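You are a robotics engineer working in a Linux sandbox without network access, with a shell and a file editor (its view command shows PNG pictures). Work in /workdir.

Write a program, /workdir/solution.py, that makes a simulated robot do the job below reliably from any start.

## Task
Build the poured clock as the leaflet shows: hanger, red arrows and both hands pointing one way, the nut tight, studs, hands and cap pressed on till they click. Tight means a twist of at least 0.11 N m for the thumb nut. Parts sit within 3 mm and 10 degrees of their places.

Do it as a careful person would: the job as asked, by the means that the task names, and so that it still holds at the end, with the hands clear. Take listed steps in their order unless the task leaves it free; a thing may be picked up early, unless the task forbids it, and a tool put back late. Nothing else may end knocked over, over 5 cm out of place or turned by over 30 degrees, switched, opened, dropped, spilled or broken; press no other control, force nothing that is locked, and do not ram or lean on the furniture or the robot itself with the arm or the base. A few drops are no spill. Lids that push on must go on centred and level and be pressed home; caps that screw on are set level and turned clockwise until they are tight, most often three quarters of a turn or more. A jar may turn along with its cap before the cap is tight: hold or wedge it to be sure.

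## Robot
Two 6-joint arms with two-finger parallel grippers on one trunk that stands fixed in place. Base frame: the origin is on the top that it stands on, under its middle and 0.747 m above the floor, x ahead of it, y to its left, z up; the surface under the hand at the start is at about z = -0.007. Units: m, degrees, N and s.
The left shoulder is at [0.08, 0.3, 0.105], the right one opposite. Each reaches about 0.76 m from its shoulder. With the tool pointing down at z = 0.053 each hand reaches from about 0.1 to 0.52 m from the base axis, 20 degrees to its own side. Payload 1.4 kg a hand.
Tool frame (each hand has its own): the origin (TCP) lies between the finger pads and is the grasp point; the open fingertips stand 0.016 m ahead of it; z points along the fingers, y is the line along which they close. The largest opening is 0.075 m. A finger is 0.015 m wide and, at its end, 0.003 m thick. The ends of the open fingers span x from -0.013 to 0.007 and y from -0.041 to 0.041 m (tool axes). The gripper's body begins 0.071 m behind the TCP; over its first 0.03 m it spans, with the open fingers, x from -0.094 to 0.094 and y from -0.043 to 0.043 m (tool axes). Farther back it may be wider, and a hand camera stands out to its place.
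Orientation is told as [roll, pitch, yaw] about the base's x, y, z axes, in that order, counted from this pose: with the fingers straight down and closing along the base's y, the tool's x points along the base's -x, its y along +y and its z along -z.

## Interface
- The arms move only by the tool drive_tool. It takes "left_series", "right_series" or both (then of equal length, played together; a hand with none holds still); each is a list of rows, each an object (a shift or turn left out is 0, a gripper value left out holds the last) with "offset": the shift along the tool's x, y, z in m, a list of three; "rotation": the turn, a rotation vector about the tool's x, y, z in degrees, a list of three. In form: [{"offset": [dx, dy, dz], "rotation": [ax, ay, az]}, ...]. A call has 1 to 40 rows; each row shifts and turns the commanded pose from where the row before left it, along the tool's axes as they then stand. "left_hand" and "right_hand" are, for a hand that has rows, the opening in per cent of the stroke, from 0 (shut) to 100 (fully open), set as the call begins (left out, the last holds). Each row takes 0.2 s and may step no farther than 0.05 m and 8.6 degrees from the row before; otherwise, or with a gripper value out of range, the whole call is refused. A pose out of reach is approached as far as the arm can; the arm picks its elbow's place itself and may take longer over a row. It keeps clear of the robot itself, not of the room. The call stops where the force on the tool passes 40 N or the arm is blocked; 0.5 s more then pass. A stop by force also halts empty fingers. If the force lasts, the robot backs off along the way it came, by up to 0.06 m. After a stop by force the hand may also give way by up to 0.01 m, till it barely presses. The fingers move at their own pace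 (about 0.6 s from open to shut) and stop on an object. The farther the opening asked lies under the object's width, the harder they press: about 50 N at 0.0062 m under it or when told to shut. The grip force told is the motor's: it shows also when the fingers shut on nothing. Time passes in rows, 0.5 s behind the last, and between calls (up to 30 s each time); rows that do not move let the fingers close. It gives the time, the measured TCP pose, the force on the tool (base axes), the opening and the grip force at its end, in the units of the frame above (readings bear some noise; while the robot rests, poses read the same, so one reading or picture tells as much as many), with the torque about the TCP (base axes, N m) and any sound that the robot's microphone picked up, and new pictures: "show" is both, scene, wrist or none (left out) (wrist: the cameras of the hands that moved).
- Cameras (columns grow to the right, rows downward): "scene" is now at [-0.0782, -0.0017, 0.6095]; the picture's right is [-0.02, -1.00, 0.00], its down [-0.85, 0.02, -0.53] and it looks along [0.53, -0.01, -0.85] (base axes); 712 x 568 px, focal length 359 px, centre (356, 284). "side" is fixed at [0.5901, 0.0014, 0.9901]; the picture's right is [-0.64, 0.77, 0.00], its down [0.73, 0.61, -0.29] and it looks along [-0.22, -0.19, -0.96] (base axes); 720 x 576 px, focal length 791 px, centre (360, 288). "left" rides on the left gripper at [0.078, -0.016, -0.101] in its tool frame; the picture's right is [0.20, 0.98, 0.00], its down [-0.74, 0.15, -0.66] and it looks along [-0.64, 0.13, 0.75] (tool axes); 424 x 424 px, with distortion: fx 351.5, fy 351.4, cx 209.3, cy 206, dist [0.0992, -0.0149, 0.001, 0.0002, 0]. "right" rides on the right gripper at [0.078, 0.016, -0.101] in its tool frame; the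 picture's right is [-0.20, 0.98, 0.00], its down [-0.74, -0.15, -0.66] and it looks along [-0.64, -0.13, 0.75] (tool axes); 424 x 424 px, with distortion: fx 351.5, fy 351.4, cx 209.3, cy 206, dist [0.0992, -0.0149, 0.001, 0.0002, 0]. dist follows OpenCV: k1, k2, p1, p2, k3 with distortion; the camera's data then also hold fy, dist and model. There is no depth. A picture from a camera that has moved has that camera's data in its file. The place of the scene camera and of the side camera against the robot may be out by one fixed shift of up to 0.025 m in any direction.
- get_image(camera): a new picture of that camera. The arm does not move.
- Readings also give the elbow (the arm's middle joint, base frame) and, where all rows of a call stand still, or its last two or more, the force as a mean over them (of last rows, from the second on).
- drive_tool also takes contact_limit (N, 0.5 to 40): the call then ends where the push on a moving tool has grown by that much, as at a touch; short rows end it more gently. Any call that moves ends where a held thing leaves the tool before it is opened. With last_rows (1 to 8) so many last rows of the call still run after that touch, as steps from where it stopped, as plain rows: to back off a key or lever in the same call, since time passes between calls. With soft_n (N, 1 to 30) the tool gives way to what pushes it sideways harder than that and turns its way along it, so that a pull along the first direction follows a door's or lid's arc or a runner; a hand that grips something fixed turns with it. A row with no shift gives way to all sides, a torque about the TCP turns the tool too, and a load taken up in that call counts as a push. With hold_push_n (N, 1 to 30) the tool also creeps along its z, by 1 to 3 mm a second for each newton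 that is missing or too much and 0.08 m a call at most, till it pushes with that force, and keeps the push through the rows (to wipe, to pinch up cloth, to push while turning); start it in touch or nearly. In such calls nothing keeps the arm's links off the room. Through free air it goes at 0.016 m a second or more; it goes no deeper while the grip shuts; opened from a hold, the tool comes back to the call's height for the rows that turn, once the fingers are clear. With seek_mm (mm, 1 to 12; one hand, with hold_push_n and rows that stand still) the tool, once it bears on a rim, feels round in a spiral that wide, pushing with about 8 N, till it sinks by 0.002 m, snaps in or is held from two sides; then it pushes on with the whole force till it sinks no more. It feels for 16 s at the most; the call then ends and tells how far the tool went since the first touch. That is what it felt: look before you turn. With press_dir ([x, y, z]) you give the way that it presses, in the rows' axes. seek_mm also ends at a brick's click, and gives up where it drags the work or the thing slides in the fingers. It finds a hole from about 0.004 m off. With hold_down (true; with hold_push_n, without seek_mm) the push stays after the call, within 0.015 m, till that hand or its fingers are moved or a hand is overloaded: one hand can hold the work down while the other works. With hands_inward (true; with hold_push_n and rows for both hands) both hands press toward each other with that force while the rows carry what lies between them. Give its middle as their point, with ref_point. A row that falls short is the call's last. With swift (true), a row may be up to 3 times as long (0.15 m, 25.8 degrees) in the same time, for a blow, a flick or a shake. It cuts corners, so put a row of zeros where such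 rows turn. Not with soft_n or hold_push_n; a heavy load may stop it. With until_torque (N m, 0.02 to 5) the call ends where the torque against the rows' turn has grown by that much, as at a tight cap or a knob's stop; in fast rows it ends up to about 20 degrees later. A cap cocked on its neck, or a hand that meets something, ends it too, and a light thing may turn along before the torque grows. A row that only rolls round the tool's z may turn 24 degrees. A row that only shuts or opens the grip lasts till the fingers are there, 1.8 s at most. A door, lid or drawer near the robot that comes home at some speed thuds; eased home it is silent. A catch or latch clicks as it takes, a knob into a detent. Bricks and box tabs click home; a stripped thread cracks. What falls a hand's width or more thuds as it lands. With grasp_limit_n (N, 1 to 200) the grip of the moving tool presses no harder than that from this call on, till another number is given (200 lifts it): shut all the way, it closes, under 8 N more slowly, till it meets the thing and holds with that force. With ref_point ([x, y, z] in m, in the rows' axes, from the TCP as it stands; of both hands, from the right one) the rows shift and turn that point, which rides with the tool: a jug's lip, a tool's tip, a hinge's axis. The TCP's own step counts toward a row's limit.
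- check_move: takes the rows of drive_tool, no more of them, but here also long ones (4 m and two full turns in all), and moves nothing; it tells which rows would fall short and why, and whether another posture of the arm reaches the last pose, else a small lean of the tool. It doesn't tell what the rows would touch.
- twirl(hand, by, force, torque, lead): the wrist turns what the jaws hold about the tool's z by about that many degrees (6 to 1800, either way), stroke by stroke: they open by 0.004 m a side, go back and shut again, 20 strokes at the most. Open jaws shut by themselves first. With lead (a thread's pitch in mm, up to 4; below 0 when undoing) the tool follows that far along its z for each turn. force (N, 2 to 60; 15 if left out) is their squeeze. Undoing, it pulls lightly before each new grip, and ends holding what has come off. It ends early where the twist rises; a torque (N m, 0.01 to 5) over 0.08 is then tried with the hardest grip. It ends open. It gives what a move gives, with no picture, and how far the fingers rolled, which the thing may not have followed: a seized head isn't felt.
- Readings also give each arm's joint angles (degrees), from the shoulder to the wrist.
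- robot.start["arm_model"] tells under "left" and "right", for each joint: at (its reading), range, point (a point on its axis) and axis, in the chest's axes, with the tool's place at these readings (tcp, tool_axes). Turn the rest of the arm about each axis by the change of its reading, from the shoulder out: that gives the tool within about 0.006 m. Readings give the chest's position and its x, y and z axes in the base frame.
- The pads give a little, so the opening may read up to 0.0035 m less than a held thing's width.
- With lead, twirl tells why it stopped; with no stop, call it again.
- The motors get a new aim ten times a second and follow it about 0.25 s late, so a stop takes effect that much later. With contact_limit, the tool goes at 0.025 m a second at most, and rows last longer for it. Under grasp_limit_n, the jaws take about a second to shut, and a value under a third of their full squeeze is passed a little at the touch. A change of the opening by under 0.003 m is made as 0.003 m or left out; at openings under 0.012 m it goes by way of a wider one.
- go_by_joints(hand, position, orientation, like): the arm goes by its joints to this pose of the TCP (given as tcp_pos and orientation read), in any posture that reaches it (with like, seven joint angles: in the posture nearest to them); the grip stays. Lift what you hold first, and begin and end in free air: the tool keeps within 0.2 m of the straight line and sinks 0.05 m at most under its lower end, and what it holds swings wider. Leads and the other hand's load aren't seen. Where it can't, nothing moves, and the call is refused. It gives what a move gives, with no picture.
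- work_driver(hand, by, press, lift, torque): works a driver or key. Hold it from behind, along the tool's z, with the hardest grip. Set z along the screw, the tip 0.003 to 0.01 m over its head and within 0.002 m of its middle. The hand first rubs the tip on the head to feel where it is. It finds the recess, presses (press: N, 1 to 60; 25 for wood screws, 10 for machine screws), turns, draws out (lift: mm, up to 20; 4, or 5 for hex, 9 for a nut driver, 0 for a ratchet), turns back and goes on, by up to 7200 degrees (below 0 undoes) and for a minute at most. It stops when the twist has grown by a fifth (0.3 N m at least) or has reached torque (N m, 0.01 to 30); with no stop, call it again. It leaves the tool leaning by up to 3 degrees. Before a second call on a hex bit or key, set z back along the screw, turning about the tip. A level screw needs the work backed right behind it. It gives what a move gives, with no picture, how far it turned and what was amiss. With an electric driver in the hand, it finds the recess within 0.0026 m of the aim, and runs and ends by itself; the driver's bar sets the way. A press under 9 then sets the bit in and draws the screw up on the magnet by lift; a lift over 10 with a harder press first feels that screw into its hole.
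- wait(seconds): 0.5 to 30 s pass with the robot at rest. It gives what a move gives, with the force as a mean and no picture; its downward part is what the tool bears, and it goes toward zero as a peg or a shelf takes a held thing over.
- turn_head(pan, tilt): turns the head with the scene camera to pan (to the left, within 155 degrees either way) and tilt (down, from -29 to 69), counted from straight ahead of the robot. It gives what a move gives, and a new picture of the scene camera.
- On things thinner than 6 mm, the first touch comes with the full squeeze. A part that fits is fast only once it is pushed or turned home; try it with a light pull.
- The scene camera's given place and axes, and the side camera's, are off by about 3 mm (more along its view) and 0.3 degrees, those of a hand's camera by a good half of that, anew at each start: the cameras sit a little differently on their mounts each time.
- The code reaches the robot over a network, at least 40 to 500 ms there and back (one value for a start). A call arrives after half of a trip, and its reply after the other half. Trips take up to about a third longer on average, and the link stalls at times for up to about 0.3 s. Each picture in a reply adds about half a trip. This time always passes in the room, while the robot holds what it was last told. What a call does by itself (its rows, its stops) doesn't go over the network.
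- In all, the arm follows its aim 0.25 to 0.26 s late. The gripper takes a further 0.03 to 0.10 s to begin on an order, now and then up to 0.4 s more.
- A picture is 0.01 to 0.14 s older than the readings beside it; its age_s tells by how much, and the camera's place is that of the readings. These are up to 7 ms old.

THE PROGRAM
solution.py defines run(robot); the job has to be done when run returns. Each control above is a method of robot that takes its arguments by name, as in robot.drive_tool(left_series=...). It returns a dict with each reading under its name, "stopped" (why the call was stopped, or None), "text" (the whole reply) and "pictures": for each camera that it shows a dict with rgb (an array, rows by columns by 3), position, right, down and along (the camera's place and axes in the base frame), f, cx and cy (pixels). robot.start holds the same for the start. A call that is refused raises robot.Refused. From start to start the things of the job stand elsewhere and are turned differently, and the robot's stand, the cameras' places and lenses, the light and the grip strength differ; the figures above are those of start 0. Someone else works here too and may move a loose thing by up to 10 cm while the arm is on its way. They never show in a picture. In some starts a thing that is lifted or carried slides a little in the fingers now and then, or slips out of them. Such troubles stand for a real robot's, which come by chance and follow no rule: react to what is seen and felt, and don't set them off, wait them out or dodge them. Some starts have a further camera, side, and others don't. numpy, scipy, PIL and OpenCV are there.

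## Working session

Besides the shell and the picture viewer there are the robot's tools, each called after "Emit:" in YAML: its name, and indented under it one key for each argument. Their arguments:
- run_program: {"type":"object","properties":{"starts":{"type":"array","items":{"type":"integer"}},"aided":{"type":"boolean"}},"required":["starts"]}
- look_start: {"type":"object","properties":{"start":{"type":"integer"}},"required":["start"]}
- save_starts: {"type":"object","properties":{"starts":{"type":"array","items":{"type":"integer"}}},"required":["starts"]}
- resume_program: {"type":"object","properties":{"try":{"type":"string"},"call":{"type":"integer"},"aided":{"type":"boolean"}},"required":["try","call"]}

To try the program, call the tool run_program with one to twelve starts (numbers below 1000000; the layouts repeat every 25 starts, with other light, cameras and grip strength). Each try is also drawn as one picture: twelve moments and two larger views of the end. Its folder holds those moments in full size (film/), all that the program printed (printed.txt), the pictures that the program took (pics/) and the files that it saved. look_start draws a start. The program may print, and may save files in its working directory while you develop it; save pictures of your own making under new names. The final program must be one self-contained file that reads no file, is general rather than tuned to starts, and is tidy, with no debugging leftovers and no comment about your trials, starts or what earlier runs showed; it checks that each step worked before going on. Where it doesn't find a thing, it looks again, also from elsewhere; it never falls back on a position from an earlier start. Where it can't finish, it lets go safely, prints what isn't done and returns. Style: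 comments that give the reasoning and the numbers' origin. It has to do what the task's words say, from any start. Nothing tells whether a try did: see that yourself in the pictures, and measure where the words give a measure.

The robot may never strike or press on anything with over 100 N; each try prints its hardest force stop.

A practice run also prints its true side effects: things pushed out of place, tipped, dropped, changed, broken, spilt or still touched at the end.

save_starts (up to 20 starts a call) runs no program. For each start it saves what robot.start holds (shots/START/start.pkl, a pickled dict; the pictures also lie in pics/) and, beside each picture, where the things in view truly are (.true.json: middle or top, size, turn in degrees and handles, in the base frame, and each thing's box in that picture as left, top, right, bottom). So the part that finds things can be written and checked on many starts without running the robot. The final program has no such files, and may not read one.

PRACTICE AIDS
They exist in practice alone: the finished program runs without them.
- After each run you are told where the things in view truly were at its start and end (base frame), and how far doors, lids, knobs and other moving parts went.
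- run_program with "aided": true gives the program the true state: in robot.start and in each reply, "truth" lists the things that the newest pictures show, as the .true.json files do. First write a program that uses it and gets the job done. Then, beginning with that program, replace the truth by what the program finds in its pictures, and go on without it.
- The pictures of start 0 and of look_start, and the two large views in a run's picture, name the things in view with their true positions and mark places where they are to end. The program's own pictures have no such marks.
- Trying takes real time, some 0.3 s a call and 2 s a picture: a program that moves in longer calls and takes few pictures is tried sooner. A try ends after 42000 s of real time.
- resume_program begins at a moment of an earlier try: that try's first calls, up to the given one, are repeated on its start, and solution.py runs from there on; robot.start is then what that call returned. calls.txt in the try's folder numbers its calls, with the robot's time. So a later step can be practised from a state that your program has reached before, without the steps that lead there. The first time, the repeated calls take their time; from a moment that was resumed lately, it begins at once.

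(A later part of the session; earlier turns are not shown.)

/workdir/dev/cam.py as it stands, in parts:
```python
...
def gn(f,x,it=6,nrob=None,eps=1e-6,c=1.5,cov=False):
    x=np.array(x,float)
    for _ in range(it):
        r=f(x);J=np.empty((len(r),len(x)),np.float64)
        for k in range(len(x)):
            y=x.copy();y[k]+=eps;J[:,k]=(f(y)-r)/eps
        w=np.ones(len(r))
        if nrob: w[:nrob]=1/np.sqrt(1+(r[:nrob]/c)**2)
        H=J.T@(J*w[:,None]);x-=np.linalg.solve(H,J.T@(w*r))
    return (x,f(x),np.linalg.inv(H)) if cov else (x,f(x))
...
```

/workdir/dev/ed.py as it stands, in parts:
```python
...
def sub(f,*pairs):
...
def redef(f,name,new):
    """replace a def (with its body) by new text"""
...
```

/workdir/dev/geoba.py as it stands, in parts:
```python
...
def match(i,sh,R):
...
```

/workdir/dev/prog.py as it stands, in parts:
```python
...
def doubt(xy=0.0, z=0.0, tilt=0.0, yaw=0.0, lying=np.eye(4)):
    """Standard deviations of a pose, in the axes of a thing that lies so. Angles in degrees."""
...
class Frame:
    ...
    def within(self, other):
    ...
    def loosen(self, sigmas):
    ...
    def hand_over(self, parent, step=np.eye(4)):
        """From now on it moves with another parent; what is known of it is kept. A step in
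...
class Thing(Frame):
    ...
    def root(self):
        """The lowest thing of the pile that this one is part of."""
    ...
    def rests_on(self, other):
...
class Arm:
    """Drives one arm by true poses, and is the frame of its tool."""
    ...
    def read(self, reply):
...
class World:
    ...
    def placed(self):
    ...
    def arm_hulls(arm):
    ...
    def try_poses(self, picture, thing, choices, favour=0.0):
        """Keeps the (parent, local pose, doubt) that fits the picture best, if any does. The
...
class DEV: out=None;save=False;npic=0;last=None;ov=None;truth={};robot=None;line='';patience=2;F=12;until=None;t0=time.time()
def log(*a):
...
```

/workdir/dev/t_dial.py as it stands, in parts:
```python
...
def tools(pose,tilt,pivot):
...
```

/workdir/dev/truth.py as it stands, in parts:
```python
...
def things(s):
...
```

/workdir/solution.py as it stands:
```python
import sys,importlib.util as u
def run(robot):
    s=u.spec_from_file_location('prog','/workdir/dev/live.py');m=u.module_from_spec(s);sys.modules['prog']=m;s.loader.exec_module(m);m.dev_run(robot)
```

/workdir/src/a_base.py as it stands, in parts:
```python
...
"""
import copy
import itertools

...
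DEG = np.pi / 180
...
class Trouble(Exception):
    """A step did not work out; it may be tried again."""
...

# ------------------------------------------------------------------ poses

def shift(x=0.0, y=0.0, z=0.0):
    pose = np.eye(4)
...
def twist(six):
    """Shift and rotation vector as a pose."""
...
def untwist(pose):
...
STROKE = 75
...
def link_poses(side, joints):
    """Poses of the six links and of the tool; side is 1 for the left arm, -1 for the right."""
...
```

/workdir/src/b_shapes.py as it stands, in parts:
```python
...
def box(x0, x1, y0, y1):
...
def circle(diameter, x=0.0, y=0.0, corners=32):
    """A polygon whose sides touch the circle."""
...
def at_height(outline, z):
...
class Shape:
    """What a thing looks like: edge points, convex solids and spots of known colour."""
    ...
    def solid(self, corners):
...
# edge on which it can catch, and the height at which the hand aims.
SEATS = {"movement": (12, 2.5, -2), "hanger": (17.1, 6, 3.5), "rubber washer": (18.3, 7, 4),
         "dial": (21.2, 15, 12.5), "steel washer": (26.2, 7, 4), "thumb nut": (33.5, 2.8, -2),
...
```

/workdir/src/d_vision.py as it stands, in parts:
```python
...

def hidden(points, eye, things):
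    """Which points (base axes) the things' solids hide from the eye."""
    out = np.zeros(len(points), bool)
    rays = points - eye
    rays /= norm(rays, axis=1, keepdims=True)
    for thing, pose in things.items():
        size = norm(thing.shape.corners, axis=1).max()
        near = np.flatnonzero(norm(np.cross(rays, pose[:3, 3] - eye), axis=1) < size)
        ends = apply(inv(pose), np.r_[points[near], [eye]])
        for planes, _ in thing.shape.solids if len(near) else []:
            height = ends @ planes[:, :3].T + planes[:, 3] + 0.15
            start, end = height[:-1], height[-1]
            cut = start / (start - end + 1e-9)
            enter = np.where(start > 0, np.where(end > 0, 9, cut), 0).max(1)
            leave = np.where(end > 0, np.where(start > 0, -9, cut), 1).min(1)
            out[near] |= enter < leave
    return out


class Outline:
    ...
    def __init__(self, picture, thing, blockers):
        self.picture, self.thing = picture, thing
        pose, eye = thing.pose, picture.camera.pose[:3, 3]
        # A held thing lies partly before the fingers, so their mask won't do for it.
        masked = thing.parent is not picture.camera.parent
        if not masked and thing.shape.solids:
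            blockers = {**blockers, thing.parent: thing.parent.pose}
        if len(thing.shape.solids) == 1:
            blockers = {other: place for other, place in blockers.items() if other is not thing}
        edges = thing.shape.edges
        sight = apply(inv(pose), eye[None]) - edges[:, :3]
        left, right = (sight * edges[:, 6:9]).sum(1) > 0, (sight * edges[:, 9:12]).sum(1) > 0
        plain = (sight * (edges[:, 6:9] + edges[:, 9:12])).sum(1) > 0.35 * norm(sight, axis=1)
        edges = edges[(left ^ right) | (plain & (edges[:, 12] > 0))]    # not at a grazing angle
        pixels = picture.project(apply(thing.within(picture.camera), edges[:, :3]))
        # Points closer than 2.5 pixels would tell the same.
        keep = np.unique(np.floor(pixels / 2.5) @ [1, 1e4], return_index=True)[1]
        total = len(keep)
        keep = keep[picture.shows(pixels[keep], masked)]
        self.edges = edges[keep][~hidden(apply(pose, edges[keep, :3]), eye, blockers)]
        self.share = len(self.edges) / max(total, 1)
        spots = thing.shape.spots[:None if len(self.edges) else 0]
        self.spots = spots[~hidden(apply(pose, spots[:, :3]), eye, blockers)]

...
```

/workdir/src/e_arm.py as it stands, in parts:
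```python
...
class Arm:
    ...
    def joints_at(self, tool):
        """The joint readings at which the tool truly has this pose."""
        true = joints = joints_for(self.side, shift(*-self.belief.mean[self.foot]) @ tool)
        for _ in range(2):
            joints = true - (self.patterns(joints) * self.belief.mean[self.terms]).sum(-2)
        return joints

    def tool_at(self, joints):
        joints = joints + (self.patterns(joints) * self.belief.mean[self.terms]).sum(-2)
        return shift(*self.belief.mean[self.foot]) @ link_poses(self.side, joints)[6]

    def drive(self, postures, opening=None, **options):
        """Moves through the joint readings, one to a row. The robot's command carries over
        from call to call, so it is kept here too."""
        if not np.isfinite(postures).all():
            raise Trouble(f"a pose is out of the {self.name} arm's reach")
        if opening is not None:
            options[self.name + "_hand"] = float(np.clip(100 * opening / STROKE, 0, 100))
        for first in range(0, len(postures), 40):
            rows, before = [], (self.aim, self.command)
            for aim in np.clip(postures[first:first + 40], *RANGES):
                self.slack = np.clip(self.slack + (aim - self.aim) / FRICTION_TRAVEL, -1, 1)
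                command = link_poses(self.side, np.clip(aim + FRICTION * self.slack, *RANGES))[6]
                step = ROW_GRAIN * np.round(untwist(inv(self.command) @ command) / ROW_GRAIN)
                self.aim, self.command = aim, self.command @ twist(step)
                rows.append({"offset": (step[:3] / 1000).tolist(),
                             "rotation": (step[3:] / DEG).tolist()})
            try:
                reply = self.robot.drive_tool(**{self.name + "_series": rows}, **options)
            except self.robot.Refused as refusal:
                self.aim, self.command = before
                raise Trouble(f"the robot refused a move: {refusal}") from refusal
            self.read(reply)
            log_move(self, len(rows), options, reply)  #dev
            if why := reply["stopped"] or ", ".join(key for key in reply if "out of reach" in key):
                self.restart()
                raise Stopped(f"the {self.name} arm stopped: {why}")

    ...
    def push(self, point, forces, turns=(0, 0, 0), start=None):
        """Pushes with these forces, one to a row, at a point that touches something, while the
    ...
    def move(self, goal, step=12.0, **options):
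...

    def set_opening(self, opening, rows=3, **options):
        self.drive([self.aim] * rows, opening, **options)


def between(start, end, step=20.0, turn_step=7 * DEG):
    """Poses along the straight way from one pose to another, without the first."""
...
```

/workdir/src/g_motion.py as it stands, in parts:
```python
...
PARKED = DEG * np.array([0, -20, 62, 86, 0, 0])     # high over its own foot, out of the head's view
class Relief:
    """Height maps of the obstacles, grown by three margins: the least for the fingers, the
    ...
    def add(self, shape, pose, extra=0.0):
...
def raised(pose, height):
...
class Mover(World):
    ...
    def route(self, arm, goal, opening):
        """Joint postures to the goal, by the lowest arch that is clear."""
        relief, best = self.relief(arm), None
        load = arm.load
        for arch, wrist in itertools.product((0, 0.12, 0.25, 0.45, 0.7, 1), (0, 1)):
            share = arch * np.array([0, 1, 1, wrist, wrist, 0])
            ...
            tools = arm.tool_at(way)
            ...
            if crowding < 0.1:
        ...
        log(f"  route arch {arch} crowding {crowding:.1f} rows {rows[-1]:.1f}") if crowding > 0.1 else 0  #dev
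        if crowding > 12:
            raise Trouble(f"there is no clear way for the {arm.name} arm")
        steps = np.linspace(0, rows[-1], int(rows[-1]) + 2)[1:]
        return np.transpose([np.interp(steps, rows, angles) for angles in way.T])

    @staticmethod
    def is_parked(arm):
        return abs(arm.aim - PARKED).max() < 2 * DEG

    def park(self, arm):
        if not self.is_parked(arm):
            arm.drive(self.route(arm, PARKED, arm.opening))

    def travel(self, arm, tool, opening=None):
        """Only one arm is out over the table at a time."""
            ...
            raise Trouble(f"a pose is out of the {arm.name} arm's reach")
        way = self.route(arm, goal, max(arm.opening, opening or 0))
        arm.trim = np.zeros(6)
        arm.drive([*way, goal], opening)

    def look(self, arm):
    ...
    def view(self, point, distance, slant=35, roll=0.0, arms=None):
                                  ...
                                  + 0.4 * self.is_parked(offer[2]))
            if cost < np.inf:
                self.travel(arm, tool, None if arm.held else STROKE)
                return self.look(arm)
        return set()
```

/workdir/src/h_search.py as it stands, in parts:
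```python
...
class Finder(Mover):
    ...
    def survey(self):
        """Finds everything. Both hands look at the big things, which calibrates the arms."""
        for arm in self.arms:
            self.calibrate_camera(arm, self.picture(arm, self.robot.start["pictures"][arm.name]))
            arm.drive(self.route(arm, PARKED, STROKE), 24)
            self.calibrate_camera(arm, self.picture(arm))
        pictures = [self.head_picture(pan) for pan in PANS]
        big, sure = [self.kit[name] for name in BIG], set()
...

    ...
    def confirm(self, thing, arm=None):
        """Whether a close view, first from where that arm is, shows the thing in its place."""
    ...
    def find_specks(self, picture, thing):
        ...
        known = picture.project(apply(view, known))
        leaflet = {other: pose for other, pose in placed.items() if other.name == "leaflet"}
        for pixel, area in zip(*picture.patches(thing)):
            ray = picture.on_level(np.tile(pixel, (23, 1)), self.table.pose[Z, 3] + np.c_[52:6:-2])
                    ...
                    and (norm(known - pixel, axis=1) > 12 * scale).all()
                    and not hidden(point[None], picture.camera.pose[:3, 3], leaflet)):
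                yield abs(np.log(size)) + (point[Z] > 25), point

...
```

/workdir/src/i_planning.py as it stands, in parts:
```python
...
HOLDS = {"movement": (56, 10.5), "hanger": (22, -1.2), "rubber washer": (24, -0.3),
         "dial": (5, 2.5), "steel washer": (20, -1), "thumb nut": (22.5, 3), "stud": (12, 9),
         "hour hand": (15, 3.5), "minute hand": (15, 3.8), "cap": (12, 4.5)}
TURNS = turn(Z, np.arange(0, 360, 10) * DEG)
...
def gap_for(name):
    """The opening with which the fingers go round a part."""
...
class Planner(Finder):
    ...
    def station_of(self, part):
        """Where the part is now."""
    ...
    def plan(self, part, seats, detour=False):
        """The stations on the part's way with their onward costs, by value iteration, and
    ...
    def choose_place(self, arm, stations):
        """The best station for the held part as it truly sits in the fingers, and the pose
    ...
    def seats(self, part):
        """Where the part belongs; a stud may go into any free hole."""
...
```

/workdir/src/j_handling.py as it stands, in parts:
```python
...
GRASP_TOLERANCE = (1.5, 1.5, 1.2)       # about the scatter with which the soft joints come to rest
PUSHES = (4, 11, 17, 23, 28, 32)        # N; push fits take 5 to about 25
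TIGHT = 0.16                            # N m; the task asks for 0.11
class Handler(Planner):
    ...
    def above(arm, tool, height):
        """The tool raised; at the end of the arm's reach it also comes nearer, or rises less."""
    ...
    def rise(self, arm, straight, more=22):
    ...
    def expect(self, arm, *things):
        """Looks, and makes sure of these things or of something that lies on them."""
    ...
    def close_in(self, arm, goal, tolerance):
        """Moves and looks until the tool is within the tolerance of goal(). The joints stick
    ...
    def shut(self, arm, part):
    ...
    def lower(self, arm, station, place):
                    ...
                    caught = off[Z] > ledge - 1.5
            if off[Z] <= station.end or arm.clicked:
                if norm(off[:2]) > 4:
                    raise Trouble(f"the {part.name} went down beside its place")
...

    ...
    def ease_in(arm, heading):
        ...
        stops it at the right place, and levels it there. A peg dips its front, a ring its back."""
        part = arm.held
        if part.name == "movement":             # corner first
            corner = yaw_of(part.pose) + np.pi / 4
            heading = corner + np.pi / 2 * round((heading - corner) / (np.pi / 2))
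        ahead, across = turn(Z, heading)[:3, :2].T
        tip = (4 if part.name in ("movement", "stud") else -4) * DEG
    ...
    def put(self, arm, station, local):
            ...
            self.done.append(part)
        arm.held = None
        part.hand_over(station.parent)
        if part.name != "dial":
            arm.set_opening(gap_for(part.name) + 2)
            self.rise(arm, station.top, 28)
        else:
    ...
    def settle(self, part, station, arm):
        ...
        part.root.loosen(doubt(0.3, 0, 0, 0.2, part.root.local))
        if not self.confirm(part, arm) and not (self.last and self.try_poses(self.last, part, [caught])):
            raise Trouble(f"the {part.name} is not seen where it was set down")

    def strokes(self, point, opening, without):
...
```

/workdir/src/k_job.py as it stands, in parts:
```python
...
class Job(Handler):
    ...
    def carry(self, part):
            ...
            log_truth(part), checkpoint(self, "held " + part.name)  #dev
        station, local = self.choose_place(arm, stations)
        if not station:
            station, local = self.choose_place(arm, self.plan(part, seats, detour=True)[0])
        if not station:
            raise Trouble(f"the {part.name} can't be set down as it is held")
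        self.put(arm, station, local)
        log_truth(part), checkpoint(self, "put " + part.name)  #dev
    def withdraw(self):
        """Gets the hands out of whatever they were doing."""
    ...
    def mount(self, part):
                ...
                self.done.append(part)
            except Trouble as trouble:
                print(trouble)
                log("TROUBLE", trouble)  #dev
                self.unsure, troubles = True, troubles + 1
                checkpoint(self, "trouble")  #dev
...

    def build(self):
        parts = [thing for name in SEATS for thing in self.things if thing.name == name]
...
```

```bash
cd /workdir/dev
PYTHONPATH=. python - <<'E'
from ed import *
sub('i_planning.py','"stud": (12, 9),','"stud": (12, 11),','"minute hand": (15, 3.8), "cap": (12, 4.5)}','"minute hand": (15, 4.8), "cap": (12, 6)}')
sub('b_shapes.py','"hanger": (17.1, 6, 3.5), "rubber washer": (18.3, 7, 4)','"hanger": (17.1, 9, 4.5), "rubber washer": (18.3, 11, 5)')
sub('e_arm.py','''        for first in range(0, len(postures), 40):
''','''        tools = link_poses(self.side, np.array([self.aim, *postures]))[6]
        postures = np.concatenate([
            np.linspace(start, end, 1 + len(between(*ends, 42, 7.8 * DEG)))[1:]
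            for start, end, *ends in zip([self.aim, *postures], postures, tools, tools[1:])])
        for first in range(0, len(postures), 40):
''','''    def set_opening(self, opening, rows=3, **options):
        self.drive([self.aim] * rows, opening, **options)''','''    def set_opening(self, opening, **options):
        self.slack = np.zeros(6)        # else the hand would creep on meanwhile
        self.drive([self.aim] * 3, opening, **options)''')
sub('d_vision.py','''def hidden(points, eye, things):
    """Which points (base axes) the things' solids hide from the eye."""''','''def hidden(points, eye, blockers):
    """Which points (base axes) are hidden from the eye by (shape, pose) pairs."""''',
'''    for thing, pose in things.items():
        size = norm(thing.shape.corners, axis=1).max()''','''    for shape, pose in blockers:
        size = norm(shape.corners, axis=1).max()''','for planes, _ in thing.shape.solids if len(near)','for planes, _ in shape.solids if len(near)',
'''        if not masked and thing.shape.solids:
            blockers = {**blockers, thing.parent: thing.parent.pose}
        if len(thing.shape.solids) == 1:
            blockers = {other: place for other, place in blockers.items() if other is not thing}
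''','''        blockers = [(other.shape, place) for other, place in blockers.items()
                    if other is not thing or len(thing.shape.solids) > 1]
        if not masked and thing.shape.solids:
            blockers.append((thing.parent.shape, thing.parent.pose))
''')
sub('h_search.py','''        leaflet = {other: pose for other, pose in placed.items() if other.name == "leaflet"}
''','''        robot = self.robot_shape()
        for hull in self.arm_hulls(self.arms[0])[:3] + self.arm_hulls(self.arms[1])[:3]:
            robot.solid(hull)
        blockers = [(robot, np.eye(4))] + [(other.shape, pose) for other, pose in placed.items()
                                           if other.name == "leaflet"]
''','picture.camera.pose[:3, 3], leaflet)','picture.camera.pose[:3, 3], blockers)')
redef('g_motion.py','relief','''
    def robot_shape(self, resting=None):
        """The head's pole, both arms' feet and their plates, and an arm resting over its foot."""
        parts = [(circle(175, corners=12), 45), (box(-110, 32, -32, 32), 700)]
        for arm in self.arms:
            y = arm.axis[Y]
            parts += [(box(10, 110, y - 110, y + 110), 8), (circle(140, *arm.axis, 12), 150)]
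            parts += [(circle(150, 45, y, 8), 700)] * (arm is resting)
        shape = Shape(99)
        for outline, top in parts:
            shape.solid(np.r_[at_height(outline, -20), at_height(outline, top)])
        return shape

    def relief(self, arm=None, without=()):
        relief = Relief(self.table.pose[2, 3])
        for thing, pose in self.placed().items():
            if thing not in without and thing.rests_on(self.table):
                relief.add(thing.shape, pose, 6 * (thing.name == "leaflet"))
        if arm:
            relief.add(self.robot_shape(self.arms[arm.side > 0]), np.eye(4))
            relief.heights[:, self.beyond_walls] = 2000
        return relief
''')
sub('g_motion.py','''        """Joint postures to the goal, by the lowest arch that is clear."""''','''        """Joint postures to the goal by the lowest arch that is clear, and whether one is."""''',
'''        if crowding > 12:
            raise Trouble(f"there is no clear way for the {arm.name} arm")
''','','''for angles in way.T])
''','''for angles in way.T]), crowding < 12
''','arm.drive(self.route(arm, PARKED, arm.opening))','arm.drive(self.route(arm, PARKED, arm.opening)[0])',
'''        way = self.route(arm, goal, max(arm.opening, opening or 0))
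        arm.trim = np.zeros(6)
        arm.drive([*way, goal], opening)
''','''        for _ in range(2):
            way, clear = self.route(arm, goal, max(arm.opening, opening or 0))
            if clear:
                arm.trim = np.zeros(6)
                return arm.drive([*way, goal], opening)
            self.park(arm)
        raise NoWay(f"there is no clear way for the {arm.name} arm")
''','''            if cost < np.inf:
                self.travel(arm, tool, None if arm.held else STROKE)
                return self.look(arm)
''','''            if cost < np.inf:
                with contextlib.suppress(NoWay):
                    self.travel(arm, tool, None if arm.held else STROKE)
                    return self.look(arm)
''')
sub('h_search.py','arm.drive(self.route(arm, PARKED, STROKE), 24)','arm.drive(self.route(arm, PARKED, STROKE)[0], 24)')
sub('a_base.py','import copy\n','import contextlib\nimport copy\n','''

# ------------------------------------------------------------------ poses''','''

class NoWay(Trouble):
    """Something stands between an arm and its goal."""


# ------------------------------------------------------------------ poses''')
sub('j_handling.py','''    @staticmethod
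    def press(arm):''','''    def press(self, arm):''','''            if off[Z] <= station.end or arm.clicked:
''','''            if off[Z] <= station.end and target < station.aim + 2 or arm.clicked:
''','PUSHES = (4, 11, 17, 23, 28, 32)        # N','PUSHES = (2, 8, 14, 20, 25, 29, 32)     # N')
redef('j_handling.py','press','''
    def press(self, arm):
        """Pushes the held part down with a slight wobble, ever harder, until it clicks."""
        part = arm.held
        wobble = 1.2 * DEG * np.array([[1, 0, 0], [0, 1, 0], [-1, 0, 0], [0, -1, 0], [0, 0, 0]])
        for _ in range(2):
            point, start, force = part.pose[:3, 3], arm.joints, 2
            # The studs' holes lie outside the holder's posts, so the clock would tip. A push
            # toward the middle sets the movement against the far bracket, where friction locks it.
            inward = 3.5 / 60 * (self.kit["dial"].pose[:3, 3] - point) * [1, 1, 0]
            for harder in PUSHES:
                if not arm.clicked:
                    forces = inward - np.outer(np.linspace(force, harder, 5), [0, 0, 1])
                    arm.push(point, forces, wobble, start)
                    force = harder
            log("   press", force, arm.clicked)  #dev
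            arm.push(point, np.outer(np.linspace(force, 0, 5), [0, 0, -1]), start=start)
            if arm.clicked:
                return
            # The fingertips may have come to bear before the part: take it higher up.
            grip = inv(part.within(arm))
            grip[Z, 3] += HOLDS[part.name][1] + 0.7 - (grip @ [1.5, 0, 13, 1])[Z]
            self.let_go(arm, self.kit["dial"])
            self.close_in(arm, lambda: part.pose @ grip, GRASP_TOLERANCE)
            self.grasp(arm, part, grip)
        raise Trouble(f"the {part.name} did not click")

    @staticmethod
    def let_go(arm, parent):
        part, arm.held = arm.held, None
        part.hand_over(parent)
        if part.name != "dial":
            arm.set_opening(gap_for(part.name) + 2)
''')
redef('j_handling.py','take','''
    def grasp(self, arm, part, grip):
        self.shut(arm, part)
        if part.root is not part:
            part.root.loosen(doubt(0.3, 0, 0, 0.2))
        # The closing pads push the part to their middle and turn its faces along theirs.
        local = part.within(arm)
        across, middle = local[Y, :3], np.array([*grip[:2, 3] * (part.name == "hanger"),
                                                 max(0, HOLDS[part.name][1])])
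        face = np.round(across) if part.name in ("movement", "hanger") else across * [1, 1, 0]
        part.hand_over(arm, shift(*middle - across * (local @ [*middle, 1])[Y])
                       @ twist([0, 0, 0, *np.cross(face / norm(face), across)]) @ shift(*-middle))
        part.loosen(doubt(0.4, 0.25, 1, 1))
        arm.held = part

    def take(self, part, arm, grip):
        top, gap = self.station_of(part).top, gap_for(part.name)
        self.travel(arm, self.above(arm, part.pose @ grip, max(30, top + 12)), gap + 12)
        self.expect(arm, part)
        arm.move(raised(part.pose @ grip, 10), opening=gap)
        self.look(arm)
        self.close_in(arm, lambda: part.pose @ grip, GRASP_TOLERANCE)
        self.grasp(arm, part, grip)
        self.rise(arm, top)
        self.look(arm)
        log("   in hand", untwist(grip @ part.within(arm)) * [1, 1, 1, 57, 57, 57])  #dev
''')
sub('j_handling.py','''        arm.held = None
        part.hand_over(station.parent)
        if part.name != "dial":
            arm.set_opening(gap_for(part.name) + 2)
            self.rise''','''        self.let_go(arm, station.parent)
        if part.name != "dial":
            self.rise''','''        if not self.confirm(part, arm) and not (self.last and self.try_poses(self.last, part, [caught])):
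            raise Trouble(f"the {part.name} is not seen where it was set down")
''','''        if station.is_seat and part.name.endswith("washer"):
            self.look(arm)              # it was seen going down round the shaft, and can't leave it
        elif not self.confirm(part, arm):
            if not (self.last and self.try_poses(self.last, part, [caught])):
                raise Trouble(f"the {part.name} is not seen where it was set down")
''')
sub('k_job.py','''            for arm in self.arms:
                self.park(arm)
        except Trouble as trouble:
            print(f"Stopping: {trouble}.")
''','''        except Trouble as trouble:
            print(f"Stopping: {trouble}.")
        self.clear_hands()
''','''    def build(self):''','''    def clear_hands(self):
        """Sets down what a hand still holds, and takes both hands out of the way."""
        with contextlib.suppress(Trouble):
            self.withdraw()
            for arm in self.arms:
                if arm.held:
                    rests = self.rests(arm.held, self.seats(arm.held)[0])
                    self.put(arm, *self.choose_place(arm, rests))
        for arm in self.arms:
            with contextlib.suppress(Trouble):
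                if arm.held:
                    arm.held = None
                    self.withdraw()
                self.park(arm)

    def build(self):''','''        station, local = self.choose_place(arm, stations)
        if not station:
            station, local = self.choose_place(arm, self.plan(part, seats, detour=True)[0])
        if not station:
            raise Trouble(f"the {part.name} can't be set down as it is held")
''','''        station, local = self.choose_place(arm, stations)
        if not station:
            station, local = self.choose_place(arm, self.plan(part, seats, detour=True)[0])
''')
sub('j_handling.py','''        part = arm.held

        def place():''','''        part = arm.held
        if not station:
            raise Trouble(f"the {part.name} can't be set down as it is held")

        def place():''')
E
python build.py run; cd ..; OMP_NUM_THREADS=1 python -c "import sys;sys.path.insert(0,'dev');import prog"
```

```text
(no output)
```

Emit:
run_program:
  starts: [2,6,8,16]
  aided: true

```text
start 2: the program ran to its end; ended at 1045 s after 637 calls; force stops 0; side effects: none; picture: runs/036_start2/film.png
truly, at the start (base frame, m): clock holder middle [0.427, 0.157, 0.009], turned -171.0 degrees; clock movement middle [0.168, 0.162, 0.021], turned -47.0 degrees; steel hanger middle [0.454, -0.034, 0.012], turned -79.0 degrees; rubber washer middle [0.318, -0.06, 0.012], turned -169.0 degrees; poured dial middle [0.372, 0.362, 0.03], turned -127.0 degrees; steel washer middle [0.327, -0.109, 0.012], turned -169.0 degrees; thumb nut middle [0.337, -0.159, 0.015], turned -169.0 degrees; hour stud middle [0.164, 0.044, 0.0], turned 60.0 degrees; hour stud middle [0.278, 0.028, 0.0], turned -88.0 degrees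; hour stud middle [0.563, -0.126, 0.0], turned 179.0 degrees; hour stud middle [0.423, 0.029, 0.0], turned 87.0 degrees; hour hand middle [0.484, -0.095, 0.014], turned 101.0 degrees; minute hand middle [0.48, -0.146, 0.014], turned 101.0 degrees; red cap middle [0.282, 0.157, -0.001], turned -28.0 degrees; wooden puck middle [0.372, 0.362, 0.01], turned -167.0 degrees; parts board middle [0.413, -0.103, 0.005], turned -79.0 degrees
truly, at the end (base frame, m): clock holder middle [0.427, 0.157, 0.009], turned -171.0 degrees; clock movement middle [0.425, 0.169, 0.033], turned -171.0 degrees; steel hanger middle [0.425, 0.145, 0.022], turned -179.0 degrees; rubber washer middle [0.425, 0.17, 0.025], turned -136.0 degrees; poured dial middle [0.425, 0.169, 0.028], turned -174.0 degrees; thumb nut middle [0.425, 0.169, 0.037], turned -143.0 degrees; hour stud middle [0.418, 0.229, 0.033], turned 119.0 degrees; hour stud middle [0.365, 0.163, 0.033], turned -60.0 degrees; hour stud middle [0.431, 0.109, 0.033], turned -156.0 degrees; hour stud middle [0.484, 0.175, 0.033], turned 114.0 degrees; hour hand middle [0.427, 0.153, 0.047], turned -173.0 degrees; minute hand middle [0.429, 0.139, 0.054], turned -173.0 degrees; red cap middle [0.425, 0.169, 0.063], turned -19.0 degrees; wooden puck middle [0.372, 0.362, 0.01], turned -167.0 degrees
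the dial does not follow the fingers
the stud did not click
The clock is built.

start 6: the program ran to its end; ended at 236 s after 125 calls; force stops 0; side effects: none; picture: runs/036_start6/film.png
truly, at the start (base frame, m): clock holder middle [0.374, -0.222, 0.007], turned -104.0 degrees; clock movement middle [0.147, -0.108, 0.019], turned -165.0 degrees; steel hanger middle [0.361, -0.406, 0.009], turned -86.0 degrees; rubber washer middle [0.222, -0.416, 0.01], turned -176.0 degrees; poured dial middle [0.411, 0.094, 0.028], turned -151.0 degrees; steel washer middle [0.226, -0.465, 0.009], turned -176.0 degrees; thumb nut middle [0.229, -0.515, 0.013], turned -176.0 degrees; hour stud middle [0.476, -0.092, -0.003], turned 31.0 degrees; hour stud middle [0.501, -0.398, -0.003], turned -65.0 degrees; hour stud middle [0.153, -0.184, -0.003], turned 38.0 degrees; hour stud middle [0.262, -0.468, 0.005], turned 173.0 degrees; hour hand middle [0.383, -0.469, 0.012], turned 94.0 degrees; minute hand middle [0.373, -0.52, 0.012], turned 94.0 degrees; red cap middle [0.415, -0.076, -0.003], turned -137.0 degrees; parts board middle [0.311, -0.469, 0.003], turned -86.0 degrees
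truly, at the end (base frame, m): clock holder middle [0.374, -0.222, 0.007], turned -104.0 degrees; clock movement middle [0.147, -0.108, 0.019], turned -165.0 degrees; steel hanger middle [0.361, -0.406, 0.009], turned -86.0 degrees; rubber washer middle [0.222, -0.416, 0.01], turned -176.0 degrees; poured dial middle [0.411, 0.094, 0.028], turned -151.0 degrees; steel washer middle [0.226, -0.465, 0.009], turned -176.0 degrees; thumb nut middle [0.229, -0.515, 0.013], turned -176.0 degrees; hour stud middle [0.476, -0.092, -0.003], turned 31.0 degrees; hour stud middle [0.474, -0.492, -0.003], turned 35.0 degrees; hour stud middle [0.153, -0.184, -0.003], turned 38.0 degrees; hour stud middle [0.262, -0.468, 0.005], turned 173.0 degrees; hour hand middle [0.383, -0.469, 0.012], turned 94.0 degrees; minute hand middle [0.373, -0.52, 0.012], turned 94.0 degrees; red cap middle [0.415, -0.076, -0.003], turned -137.0 degrees; parts board middle [0.311, -0.469, 0.003], turned -86.0 degrees
Stopping: the stud is nowhere to be seen.
Not done: movement, hanger, rubber washer, dial, steel washer, thumb nut, stud, stud, stud, stud, hour hand, minute hand, cap

start 8: the program ran to its end; ended at 1025 s after 654 calls; force stops 0; side effects: none; picture: runs/036_start8/film.png
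truly, at the start (base frame, m): clock holder middle [0.405, 0.092, 0.012], turned 176.0 degrees; clock movement middle [0.23, 0.154, 0.024], turned 48.0 degrees; steel hanger middle [0.484, -0.106, 0.014], turned -91.0 degrees; rubber washer middle [0.345, -0.104, 0.015], turned 179.0 degrees; poured dial middle [0.446, 0.36, 0.033], turned -112.0 degrees; steel washer middle [0.344, -0.154, 0.014], turned 179.0 degrees; thumb nut middle [0.343, -0.204, 0.017], turned 179.0 degrees; hour stud middle [0.388, -0.297, 0.002], turned 80.0 degrees; hour stud middle [0.255, -0.199, 0.002], turned -146.0 degrees; hour stud middle [0.391, -0.264, 0.002], turned 133.0 degrees; hour stud middle [0.17, 0.034, 0.002], turned 35.0 degrees; hour hand middle [0.501, -0.172, 0.017], turned 89.0 degrees; minute hand middle [0.486, -0.222, 0.017], turned 89.0 degrees; red cap middle [0.416, -0.039, 0.001], turned -144.0 degrees; parts board middle [0.429, -0.166, 0.008], turned -91.0 degrees; leaflet middle [0.677, 0.015, 0.128], turned -88.0 degrees
truly, at the end (base frame, m): clock holder middle [0.405, 0.092, 0.012], turned 176.0 degrees; clock movement middle [0.406, 0.105, 0.036], turned 176.0 degrees; steel hanger middle [0.402, 0.082, 0.025], turned 171.0 degrees; rubber washer middle [0.406, 0.106, 0.027], turned -167.0 degrees; poured dial middle [0.406, 0.106, 0.031], turned 171.0 degrees; steel washer middle [0.406, 0.106, 0.034], turned -161.0 degrees; thumb nut middle [0.406, 0.105, 0.039], turned -154.0 degrees; hour stud middle [0.465, 0.097, 0.036], turned -106.0 degrees; hour stud middle [0.397, 0.046, 0.036], turned 124.0 degrees; hour stud middle [0.415, 0.165, 0.036], turned 85.0 degrees; hour hand middle [0.405, 0.089, 0.049], turned 178.0 degrees; minute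 hand middle [0.404, 0.075, 0.056], turned 177.0 degrees; red cap middle [0.406, 0.105, 0.065], turned -138.0 degrees; parts board middle [0.429, -0.166, 0.008], turned -91.0 degrees; wooden puck middle [0.446, 0.36, 0.013], turned -152.0 degrees
the right hand does not get to where it is sent
The clock is built.

start 16: the program ran to its end; ended at 1016 s after 590 calls; force stops 0; side effects: none; picture: runs/036_start16/film.png
truly, at the start (base frame, m): clock holder middle [0.387, 0.133, 0.009], turned -84.0 degrees; clock movement middle [0.242, 0.081, 0.021], turned 8.0 degrees; steel hanger middle [0.519, -0.119, 0.011], turned -82.0 degrees; rubber washer middle [0.381, -0.138, 0.012], turned -172.0 degrees; poured dial middle [0.344, 0.349, 0.03], turned -140.0 degrees; steel washer middle [0.388, -0.187, 0.011], turned -172.0 degrees; thumb nut middle [0.395, -0.237, 0.014], turned -172.0 degrees; hour stud middle [0.526, 0.006, -0.001], turned 106.0 degrees; hour stud middle [0.243, -0.006, -0.001], turned -111.0 degrees; hour stud middle [0.164, 0.089, -0.001], turned -64.0 degrees; hour stud middle [0.277, -0.02, -0.001], turned -150.0 degrees; hour hand middle [0.545, -0.181, 0.014], turned 98.0 degrees; minute hand middle [0.538, -0.232, 0.014], turned 98.0 degrees; red cap middle [0.312, -0.003, -0.002], turned 158.0 degrees; parts board middle [0.473, -0.185, 0.005], turned -82.0 degrees; leaflet middle [0.656, 0.161, 0.125], turned -89.0 degrees
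truly, at the end (base frame, m): clock holder middle [0.387, 0.133, 0.009], turned -84.0 degrees; clock movement middle [0.374, 0.132, 0.033], turned -84.0 degrees; steel hanger middle [0.398, 0.131, 0.022], turned -90.0 degrees; rubber washer middle [0.373, 0.132, 0.024], turned -154.0 degrees; poured dial middle [0.373, 0.131, 0.028], turned -91.0 degrees; steel washer middle [0.373, 0.132, 0.031], turned -135.0 degrees; thumb nut middle [0.374, 0.132, 0.036], turned -144.0 degrees; hour stud middle [0.433, 0.13, 0.033], turned 105.0 degrees; hour stud middle [0.374, 0.191, 0.033], turned -71.0 degrees; hour stud middle [0.372, 0.071, 0.033], turned -34.0 degrees; hour stud middle [0.313, 0.132, 0.033], turned -130.0 degrees; hour hand middle [0.39, 0.133, 0.046], turned -86.0 degrees; minute hand middle [0.404, 0.134, 0.053], turned -86.0 degrees; red cap middle [0.374, 0.132, 0.062], turned -178.0 degrees; wooden puck middle [0.344, 0.349, 0.01], turned -180.0 degrees
the movement is not seen where it should be
The clock is built.
```

```bash
cd /workdir; python - <<'E'
import re,glob
for s in (2,8,16):
    out='';L=open(f'runs/036_start{s}/log.txt').read().split('\n')
    for l in L:
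        if l.startswith('== put hanger'): out+='\n';on=True
        if l.startswith('== put stud'): break
        if l.startswith(('== put','TROUBLE')): out+='\n'+re.sub(' real.*','',l)+' '
        m=re.match(r'\s+stroke (\d+) (\d) height (\S+) drift (\S+)',l)
        if m: out+=f'| {m[1]}{"!"*int(m[2])} h{m[3]} d{m[4]} '
        m=re.match(r'\s+spin (\S+)$',l)
        if m: out+=f'spin {m[1]} '
        m=re.match(r'\s+TRUE (hanger|dial) .*? yaw (\S+)',l)
        if m: out+=f'{m[1][0].upper()}{float(m[2]):.0f} '
    print(s,out)
E
```

```text
2 D-127 
== put movement call 73 H-79 H-172 

== put hanger call 109 
== put rubber washer call 135 D-128 D-170 
== put dial call 171 spin -0.1 D-170 
== put steel washer call 195 
== put thumb nut call 231 | 0 h6.2 d0.2 D-171 | 232 h5.7 d-0.9 D-172 | 464 h5.1 d-2.0 D-173 | 696 h4.8 d-3.3 D-174 | 928 h4.1 d-4.3 D-176 | 1160 h3.5 d-4.6 D-176 spin 4.6 D-176 spin 4.6 D-176 spin 3.9 D-175 spin 3.8 D-175 
TROUBLE the dial does not follow the fingers | 0 h3.0 d-3.7 D-175 | 232 h2.3 d-3.9 D-175 | 464 h1.7 d-5.7 D-177 spin 5.7 D-177 spin 0.3 D-172 | 664 h1.6 d-0.3 D-172 | 896 h0.9 d-2.1 D-174 | 1128 h0.3 d-2.4 D-174 | 1248! h0.1 d-2.8 D-175 | 1348!! h0.1 d-1.0 D-173 
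8 D-112 
== put movement call 80 H-91 H176 

== put hanger call 106 
== put rubber washer call 130 D-115 D176 
== put dial call 171 spin 0.3 D176 
== put steel washer call 201 
== put thumb nut call 227 | 0 h6.0 d-0.4 D176 | 240 h5.1 d-0.3 D176 | 480 h4.0 d-0.7 D175 | 720 h3.2 d-1.2 D175 | 960 h2.5 d-2.2 D174 | 1200 h1.7 d-3.2 D173 | 1440 h1.3 d-3.0 D173 | 1680 h0.7 d-4.2 D171 | 1920 h0.1 d-4.9 D171 | 2160 h-0.5 d-5.3 D170 | 2260! h-0.4 d-4.4 D171 | 2360!! h-0.3 d-3.7 D172 
TROUBLE the right hand does not get to where it is sent 
16 D-140 
TROUBLE the movement is not seen where it should be 
== put movement call 89 H-82 H-84 

== put hanger call 122 
== put rubber washer call 155 D-141 D-87 
== put dial call 192 spin 1.4 D-87 
== put steel washer call 220 
== put thumb nut call 248 | 0 h6.2 d-1.4 D-87 | 240 h5.5 d-2.6 D-88 | 480 h5.0 d-3.5 D-89 | 720 h4.3 d-3.3 D-89 | 960 h3.6 d-4.2 D-90 | 1200 h3.0 d-4.4 D-90 | 1440 h2.3 d-4.6 D-90 spin 4.6 D-90 spin 2.5 D-88 | 1640 h2.1 d-2.4 D-88 | 1880 h1.4 d-3.7 D-90 | 2120 h0.8 d-4.3 D-90 | 2360 h0.1 d-6.3 D-92 | 2460! h0.2 d-5.7 D-92 | 2560!! h0.1 d-4.3 D-90 
```

```bash
cd /workdir; cat > dev/m11.py <<'E'
def main(robot,job):
    old=Arm.drive
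    def drive(s,postures,opening=None,**o):
        try: old(s,postures,opening,**o)
        finally:
            if opening is not None or 'until_torque' in o:
                robot.get_image(camera=s.name)
                log('Y','stroke' if opening is None else 'shut' if opening==0 else 'open',' '.join(f"{k[:3]}{t['yaw']:.0f}"+(str([round(1e3*c) for c in t['centre'][:2]]) if k in('dial','movement') else '')+('^%d'%t['tilt'] if t.get('tilt') else '') for k in('movement','hanger','rubber washer','dial','steel washer') for t in DEV.truth if t['name'].endswith(k)))
    Arm.drive=drive
    DEV.until='stud';DEV.patience=1
    job.build()
E
python dev/build.py m11.py; echo "036_start2 231" > dev/resume.txt
```

```text
(no output)
```

Emit:
resume_program:
  try: "036_start2"
  call: 231
  aided: true

```text
start 2: the program ran to its end; ended at 672 s after 154 calls; force stops 0; side effects: none; picture: runs/037_start2/film.png
truly, at the start (base frame, m): clock holder middle [0.427, 0.157, 0.009], turned -171.0 degrees; clock movement middle [0.168, 0.162, 0.021], turned -47.0 degrees; steel hanger middle [0.454, -0.034, 0.012], turned -79.0 degrees; rubber washer middle [0.318, -0.06, 0.012], turned -169.0 degrees; poured dial middle [0.372, 0.362, 0.03], turned -127.0 degrees; steel washer middle [0.327, -0.109, 0.012], turned -169.0 degrees; thumb nut middle [0.337, -0.159, 0.015], turned -169.0 degrees; hour stud middle [0.164, 0.044, 0.0], turned 60.0 degrees; hour stud middle [0.278, 0.028, 0.0], turned -88.0 degrees; hour stud middle [0.563, -0.126, 0.0], turned 179.0 degrees; hour stud middle [0.423, 0.029, 0.0], turned 87.0 degrees; hour hand middle [0.484, -0.095, 0.014], turned 101.0 degrees; minute hand middle [0.48, -0.146, 0.014], turned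 101.0 degrees; red cap middle [0.282, 0.157, -0.001], turned -28.0 degrees; wooden puck middle [0.372, 0.362, 0.01], turned -167.0 degrees; parts board middle [0.413, -0.103, 0.005], turned -79.0 degrees
truly, at the end (base frame, m): clock holder middle [0.427, 0.157, 0.009], turned -171.0 degrees; clock movement middle [0.425, 0.169, 0.033], turned -170.0 degrees; steel hanger middle [0.426, 0.146, 0.022], turned -177.0 degrees; rubber washer middle [0.425, 0.17, 0.025], turned -134.0 degrees; poured dial middle [0.424, 0.169, 0.029], turned -171.0 degrees; thumb nut middle [0.425, 0.169, 0.037], turned -141.0 degrees; hour stud middle [0.164, 0.044, 0.0], turned 60.0 degrees; hour stud middle [0.278, 0.028, 0.0], turned -88.0 degrees; hour stud middle [0.563, -0.126, 0.0], turned 179.0 degrees; hour stud middle [0.423, 0.029, 0.0], turned 87.0 degrees; hour hand middle [0.484, -0.095, 0.014], turned 101.0 degrees; minute hand middle [0.48, -0.146, 0.014], turned 101.0 degrees; red cap middle [0.282, 0.157, -0.001], turned -28.0 degrees; wooden puck middle [0.372, 0.362, 0.01], turned -167.0 degrees
Not done: stud, stud, stud, stud, hour hand, minute hand, cap
```

```bash
cd /workdir; grep -E "^Y|spin|TROUB" runs/037_start2/log.txt | sed 's/, /,/g' | head -50; dev/G 036_start6 "" "" pt "stu" | sed -n '8,40p' | cut -c1-150
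```

```text
Y open mov-171[424,170] han-173 rub-132 dia-171[424,170] ste-136
Y shut mov-171[424,170] han-173 rub-132 dia-171[424,170] ste-136
Y stroke mov-172[424,169]^1 han-174^1 rub-133^1 dia-172[424,169]^1 ste-137^1
Y open mov-172[424,170] han-174 rub-133 dia-172[424,169] ste-137
Y shut mov-170[424,170]^1 han-174^1 rub-133^1 dia-171[424,170]^1 ste-136^1
Y stroke mov-172[425,169] han-175 rub-135 dia-173[424,169] ste-138
Y open mov-172[425,169] han-175 rub-135 dia-173[424,169] ste-138
Y shut mov-170[424,169] han-175 rub-134 dia-173[424,169] ste-138
Y stroke mov-172[424,169]^1 han-177^1 rub-137^1 dia-174[424,169]^1 ste-139^1
Y open mov-172[424,169] han-177 rub-136 dia-174[424,169] ste-139
Y shut mov-171[424,169]^1 han-177^1 rub-136^1 dia-174[423,169]^1 ste-139^1
Y stroke mov-172[424,169]^1 han-179^1 rub-138^1 dia-176[424,169] ste-141
Y open mov-172[425,169] han-178 rub-138 dia-176[424,169] ste-141
Y shut mov-172[425,169] han-178 rub-137 dia-175[424,169] ste-140
Y stroke mov-172[424,169]^1 han-178^1 rub-137^1 dia-175[424,169]^1 ste-140^1
Y open mov-172[424,169] han-178 rub-137 dia-175[424,169] ste-140
Y shut mov-172[424,169] han-177 rub-136 dia-174[424,169] ste-140
Y stroke mov-172[424,169]^1 han-177^1 rub-137^1 dia-175[424,169]^1 ste-140^1
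Y open mov-172[425,169] han-177 rub-137 dia-175[424,169] ste-140
Y shut mov-171[424,169] han-177 rub-137 dia-175[424,169] ste-140
Y stroke mov-172[424,169]^1 han-178^1 rub-138^1 dia-176[424,169]^1 ste-141^1
Y open mov-172[425,169] han-178 rub-138 dia-176[424,169] ste-141
Y shut mov-171[424,169] han-178 rub-137 dia-175[424,169] ste-140
Y stroke mov-172[424,169]^1 han-179^1 rub-138^1 dia-176[424,169]^1 ste-141^1
Y open mov-172[425,169] han-179 rub-138 dia-176[424,169] ste-141
Y shut mov-171[424,169] han-179 rub-138 dia-176[424,169] ste-141
Y stroke mov-172[424,169]^1 han-180^1 rub-139^1 dia-177[425,169]^1 ste-142^1
Y open mov-172[425,169] han-180 rub-139 dia-177[425,169] ste-142
   spin 4.9
Y open mov-172[425,169] han-180 rub-139 dia-177[425,169] ste-142
Y open mov-172[425,169] han-179 rub-136 dia-173[424,169] ste-138
   spin 0.9
Y open mov-172[425,169] han-179 rub-136 dia-173[424,169] ste-138
Y shut mov-172[425,169] han-179 rub-135 dia-172[424,169] ste-137
Y stroke mov-171[424,169] han-179 rub-135 dia-173[424,169] ste-138
Y open mov-171[424,169] han-179 rub-135 dia-173[424,169] ste-138
Y shut mov-171[424,169] han-179 rub-135 dia-172[424,169] ste-137
Y stroke mov-170[425,169] han-178 rub-134 dia-171[424,169] ste-137
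Y open mov-170[425,169] han-177 rub-134 dia-171[424,169] ste-136
Y open mov-170[425,169] han-177 rub-134 dia-171[424,169] ste-136
p8:
p9:
p10:
p11:
p12:
p13:stud(34 1.00 m0.6) stud!(47 .51 m1.5) stud!(44 .41 m0.8) stud(37 .73 m2.7) stud(37 .92 m1) stud(37 .92 m1.7) stud(36 .70 m3.6) stud!(43 .33 m1.3) 
p14:stud(53 .98 m0.7) stud!(60 .42 m2.4) stud!(58 .53 m2.5) stud!(41 .46 m2.1) stud!(41 .44 m3.2) stud!(42 .60 m3.3) stud!(43 .37 m2.3) stud!(50 .34 m
stud [153 -184 -3] yaw 38 tilt 0 | est [155.9 -183.1 0.7] yaw 0 tilt 0
p15:stud(35 .89 m0.6) stud!(48 .44 m1.3) stud!(48 .42 m3) stud!(39 .44 m1.7) stud!(40 .47 m2.7) stud(37 .84 m2.9) stud(37 .86 m1.2) stud(38 .87 m2.9) 
p16:stud(52 .98 m0.6) stud!(66 .41 m1.1) stud!(61 .34 m0.8) stud!(61 .43 m3.3) stud!(54 .44 m2.3) stud!(44 .57 m2.1) stud!(40 .53 m2.5) stud!(42 .60 m
stud [476 -92 -3] yaw 31 tilt 0 | est [478.6 -88 1] yaw 0 tilt 0.1
p17:stud!(26 .31 m5.2) stud!(37 .27 m1.5) stud!(28 .18 m3.3) stud(26 .73 m4.2) stud!(24 .62 m5) stud!(25 .44 m3.8) stud!(24 .25 m3) stud!(25 .27 m4.1)
p18:stud!(37 .43 m0.6) stud!(49 .45 m0.8) stud!(50 .38 m0.9) stud!(50 .32 m0.8) stud!(47 .45 m1.4) stud!(47 .43 m1.7) stud!(44 .41 m0.5) stud!(45 .49 
p19:stud!(37 .41 m2.5) stud!(48 .29 m2.3) stud!(49 .47 m2.5) stud!(42 .43 m2.8) stud!(47 .43 m2.5) stud!(45 .51 m1) stud!(41 .54 m1.4) stud!(38 .45 m1
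p20:
p21:stud!(29 .34 m4.3) stud!(20 .36 m4) stud!(22 .15 m4.1) stud!(23 .61 m4) stud!(35 .29 m6.6) stud!(27 .44 m3.5) stud!(25 .36 m3) stud!(31 .32 m4.2) 
p22:stud!(16 .75 m0.8)
p23:stud!(39 .54 m3) stud!(48 .44 m3.9) stud!(50 .36 m2.9) stud!(40 .40 m2.4) stud!(44 .48 m2.9) stud!(40 .42 m1.3) stud!(35 .40 m1.5) stud!(38 .58 m1
p24:stud(23 .83 m0.6) stud!(38 .45 m2.5) stud!(46 .30 m2.5) stud!(44 .48 m2.3) stud!(41 .46 m1.8) stud!(41 .49 m1.6) stud!(39 .38 m2.3) stud!(39 .44 m
p25:
p26:
p27:
route arch 1 crowding 0.4 rows 9.6
p28:
route arch 1 crowding 0.4 rows 15.3
p29:stud(21 .95 m0.2)
p30:
p31:
p32:stud!(34 .47 m0.5) stud!(40 .41 m1.1) stud!(45 .33 m1) stud!(46 .24 m1.1) stud!(47 .36 m0.4) stud!(39 .36 m0.8) stud!(44 .36 m1) stud!(39 .51 m1.2
p33:
p34:stud(35 .86 m0.8) stud!(47 .57 m2.3) stud!(44 .57 m1.3) stud!(40 .42 m1.9) stud!(41 .34 m1.1) stud(38 .84 m2.8) stud(38 .87 m0.9) stud(39 .82 m2.6
p35:stud!(49 .49 m1.4) stud!(67 .40 m1.1) stud!(64 .34 m1.9) stud!(60 .38 m2) stud!(54 .46 m2) stud(41 .73 m3.1) stud(43 .70 m1.5) stud(43 .77 m3) stu
stud [474 -492 -3] yaw 35 tilt 180 | est [478.5 -487.2 -1.4] yaw 153.3 tilt 90
```

```bash
cd /workdir/dev; python ov.py 036_start6 "[17,18,19,21,23,24,32,34,35,29]" 5 0.4 0,0,424,300 raw; grep -E "p3[45]:" ../runs/036_start6/log.txt | sed 's/stud//g; s/ m[0-9.]*//g'; grep ^specks ../runs/036_start6/log.txt | sed 's/np.float64//g;s/array//g;s/ //g' | cut -c1-700
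```

```text
   p34: inu(78 0.96 0.9) boar(27 1.00 0.8) (35 0.86 0.9) !(47 0.57 0.5) !(44 0.57 0.5) !(40 0.42 0.7) !(41 0.34 0.8) (38 0.84 1.0) (38 0.87 1.0) (39 0.82 1.0) !(40 0.33 0.8) !(42 0.43 0.8) !(44 0.41 -1.2) !(46 0.50 0.5) !(47 0.66 0.5) (49 0.86 0.5)
   p35:  boar(18 1.00 0.3) !(49 0.49 0.9) !(67 0.40 0.5) !(64 0.34 -0.4) !(60 0.38 -0.4) !(54 0.46 0.9) (41 0.73 1.0) (43 0.70 1.0) (43 0.77 1.0) !(48 0.56 0.9) !(56 0.41 0.7) !(64 0.44 0.5) !(65 0.40 0.5) !(62 0.48 0.5) !(58 0.84 -0.4)
specks[((2.0),'stud',([411.,76.,42.])),((2.2),'cap',([588.,-72.,44.])),((1.2),'stud',([267.,-459.,8.])),((0.8),'stud',([474.,-90.,-0.])),((0.4),'stud',([154.,-184.,-0.])),((2.8),'cap',([583.,-76.,44.])),((0.6),'cap',([412.,-74.,-0.]))]
```

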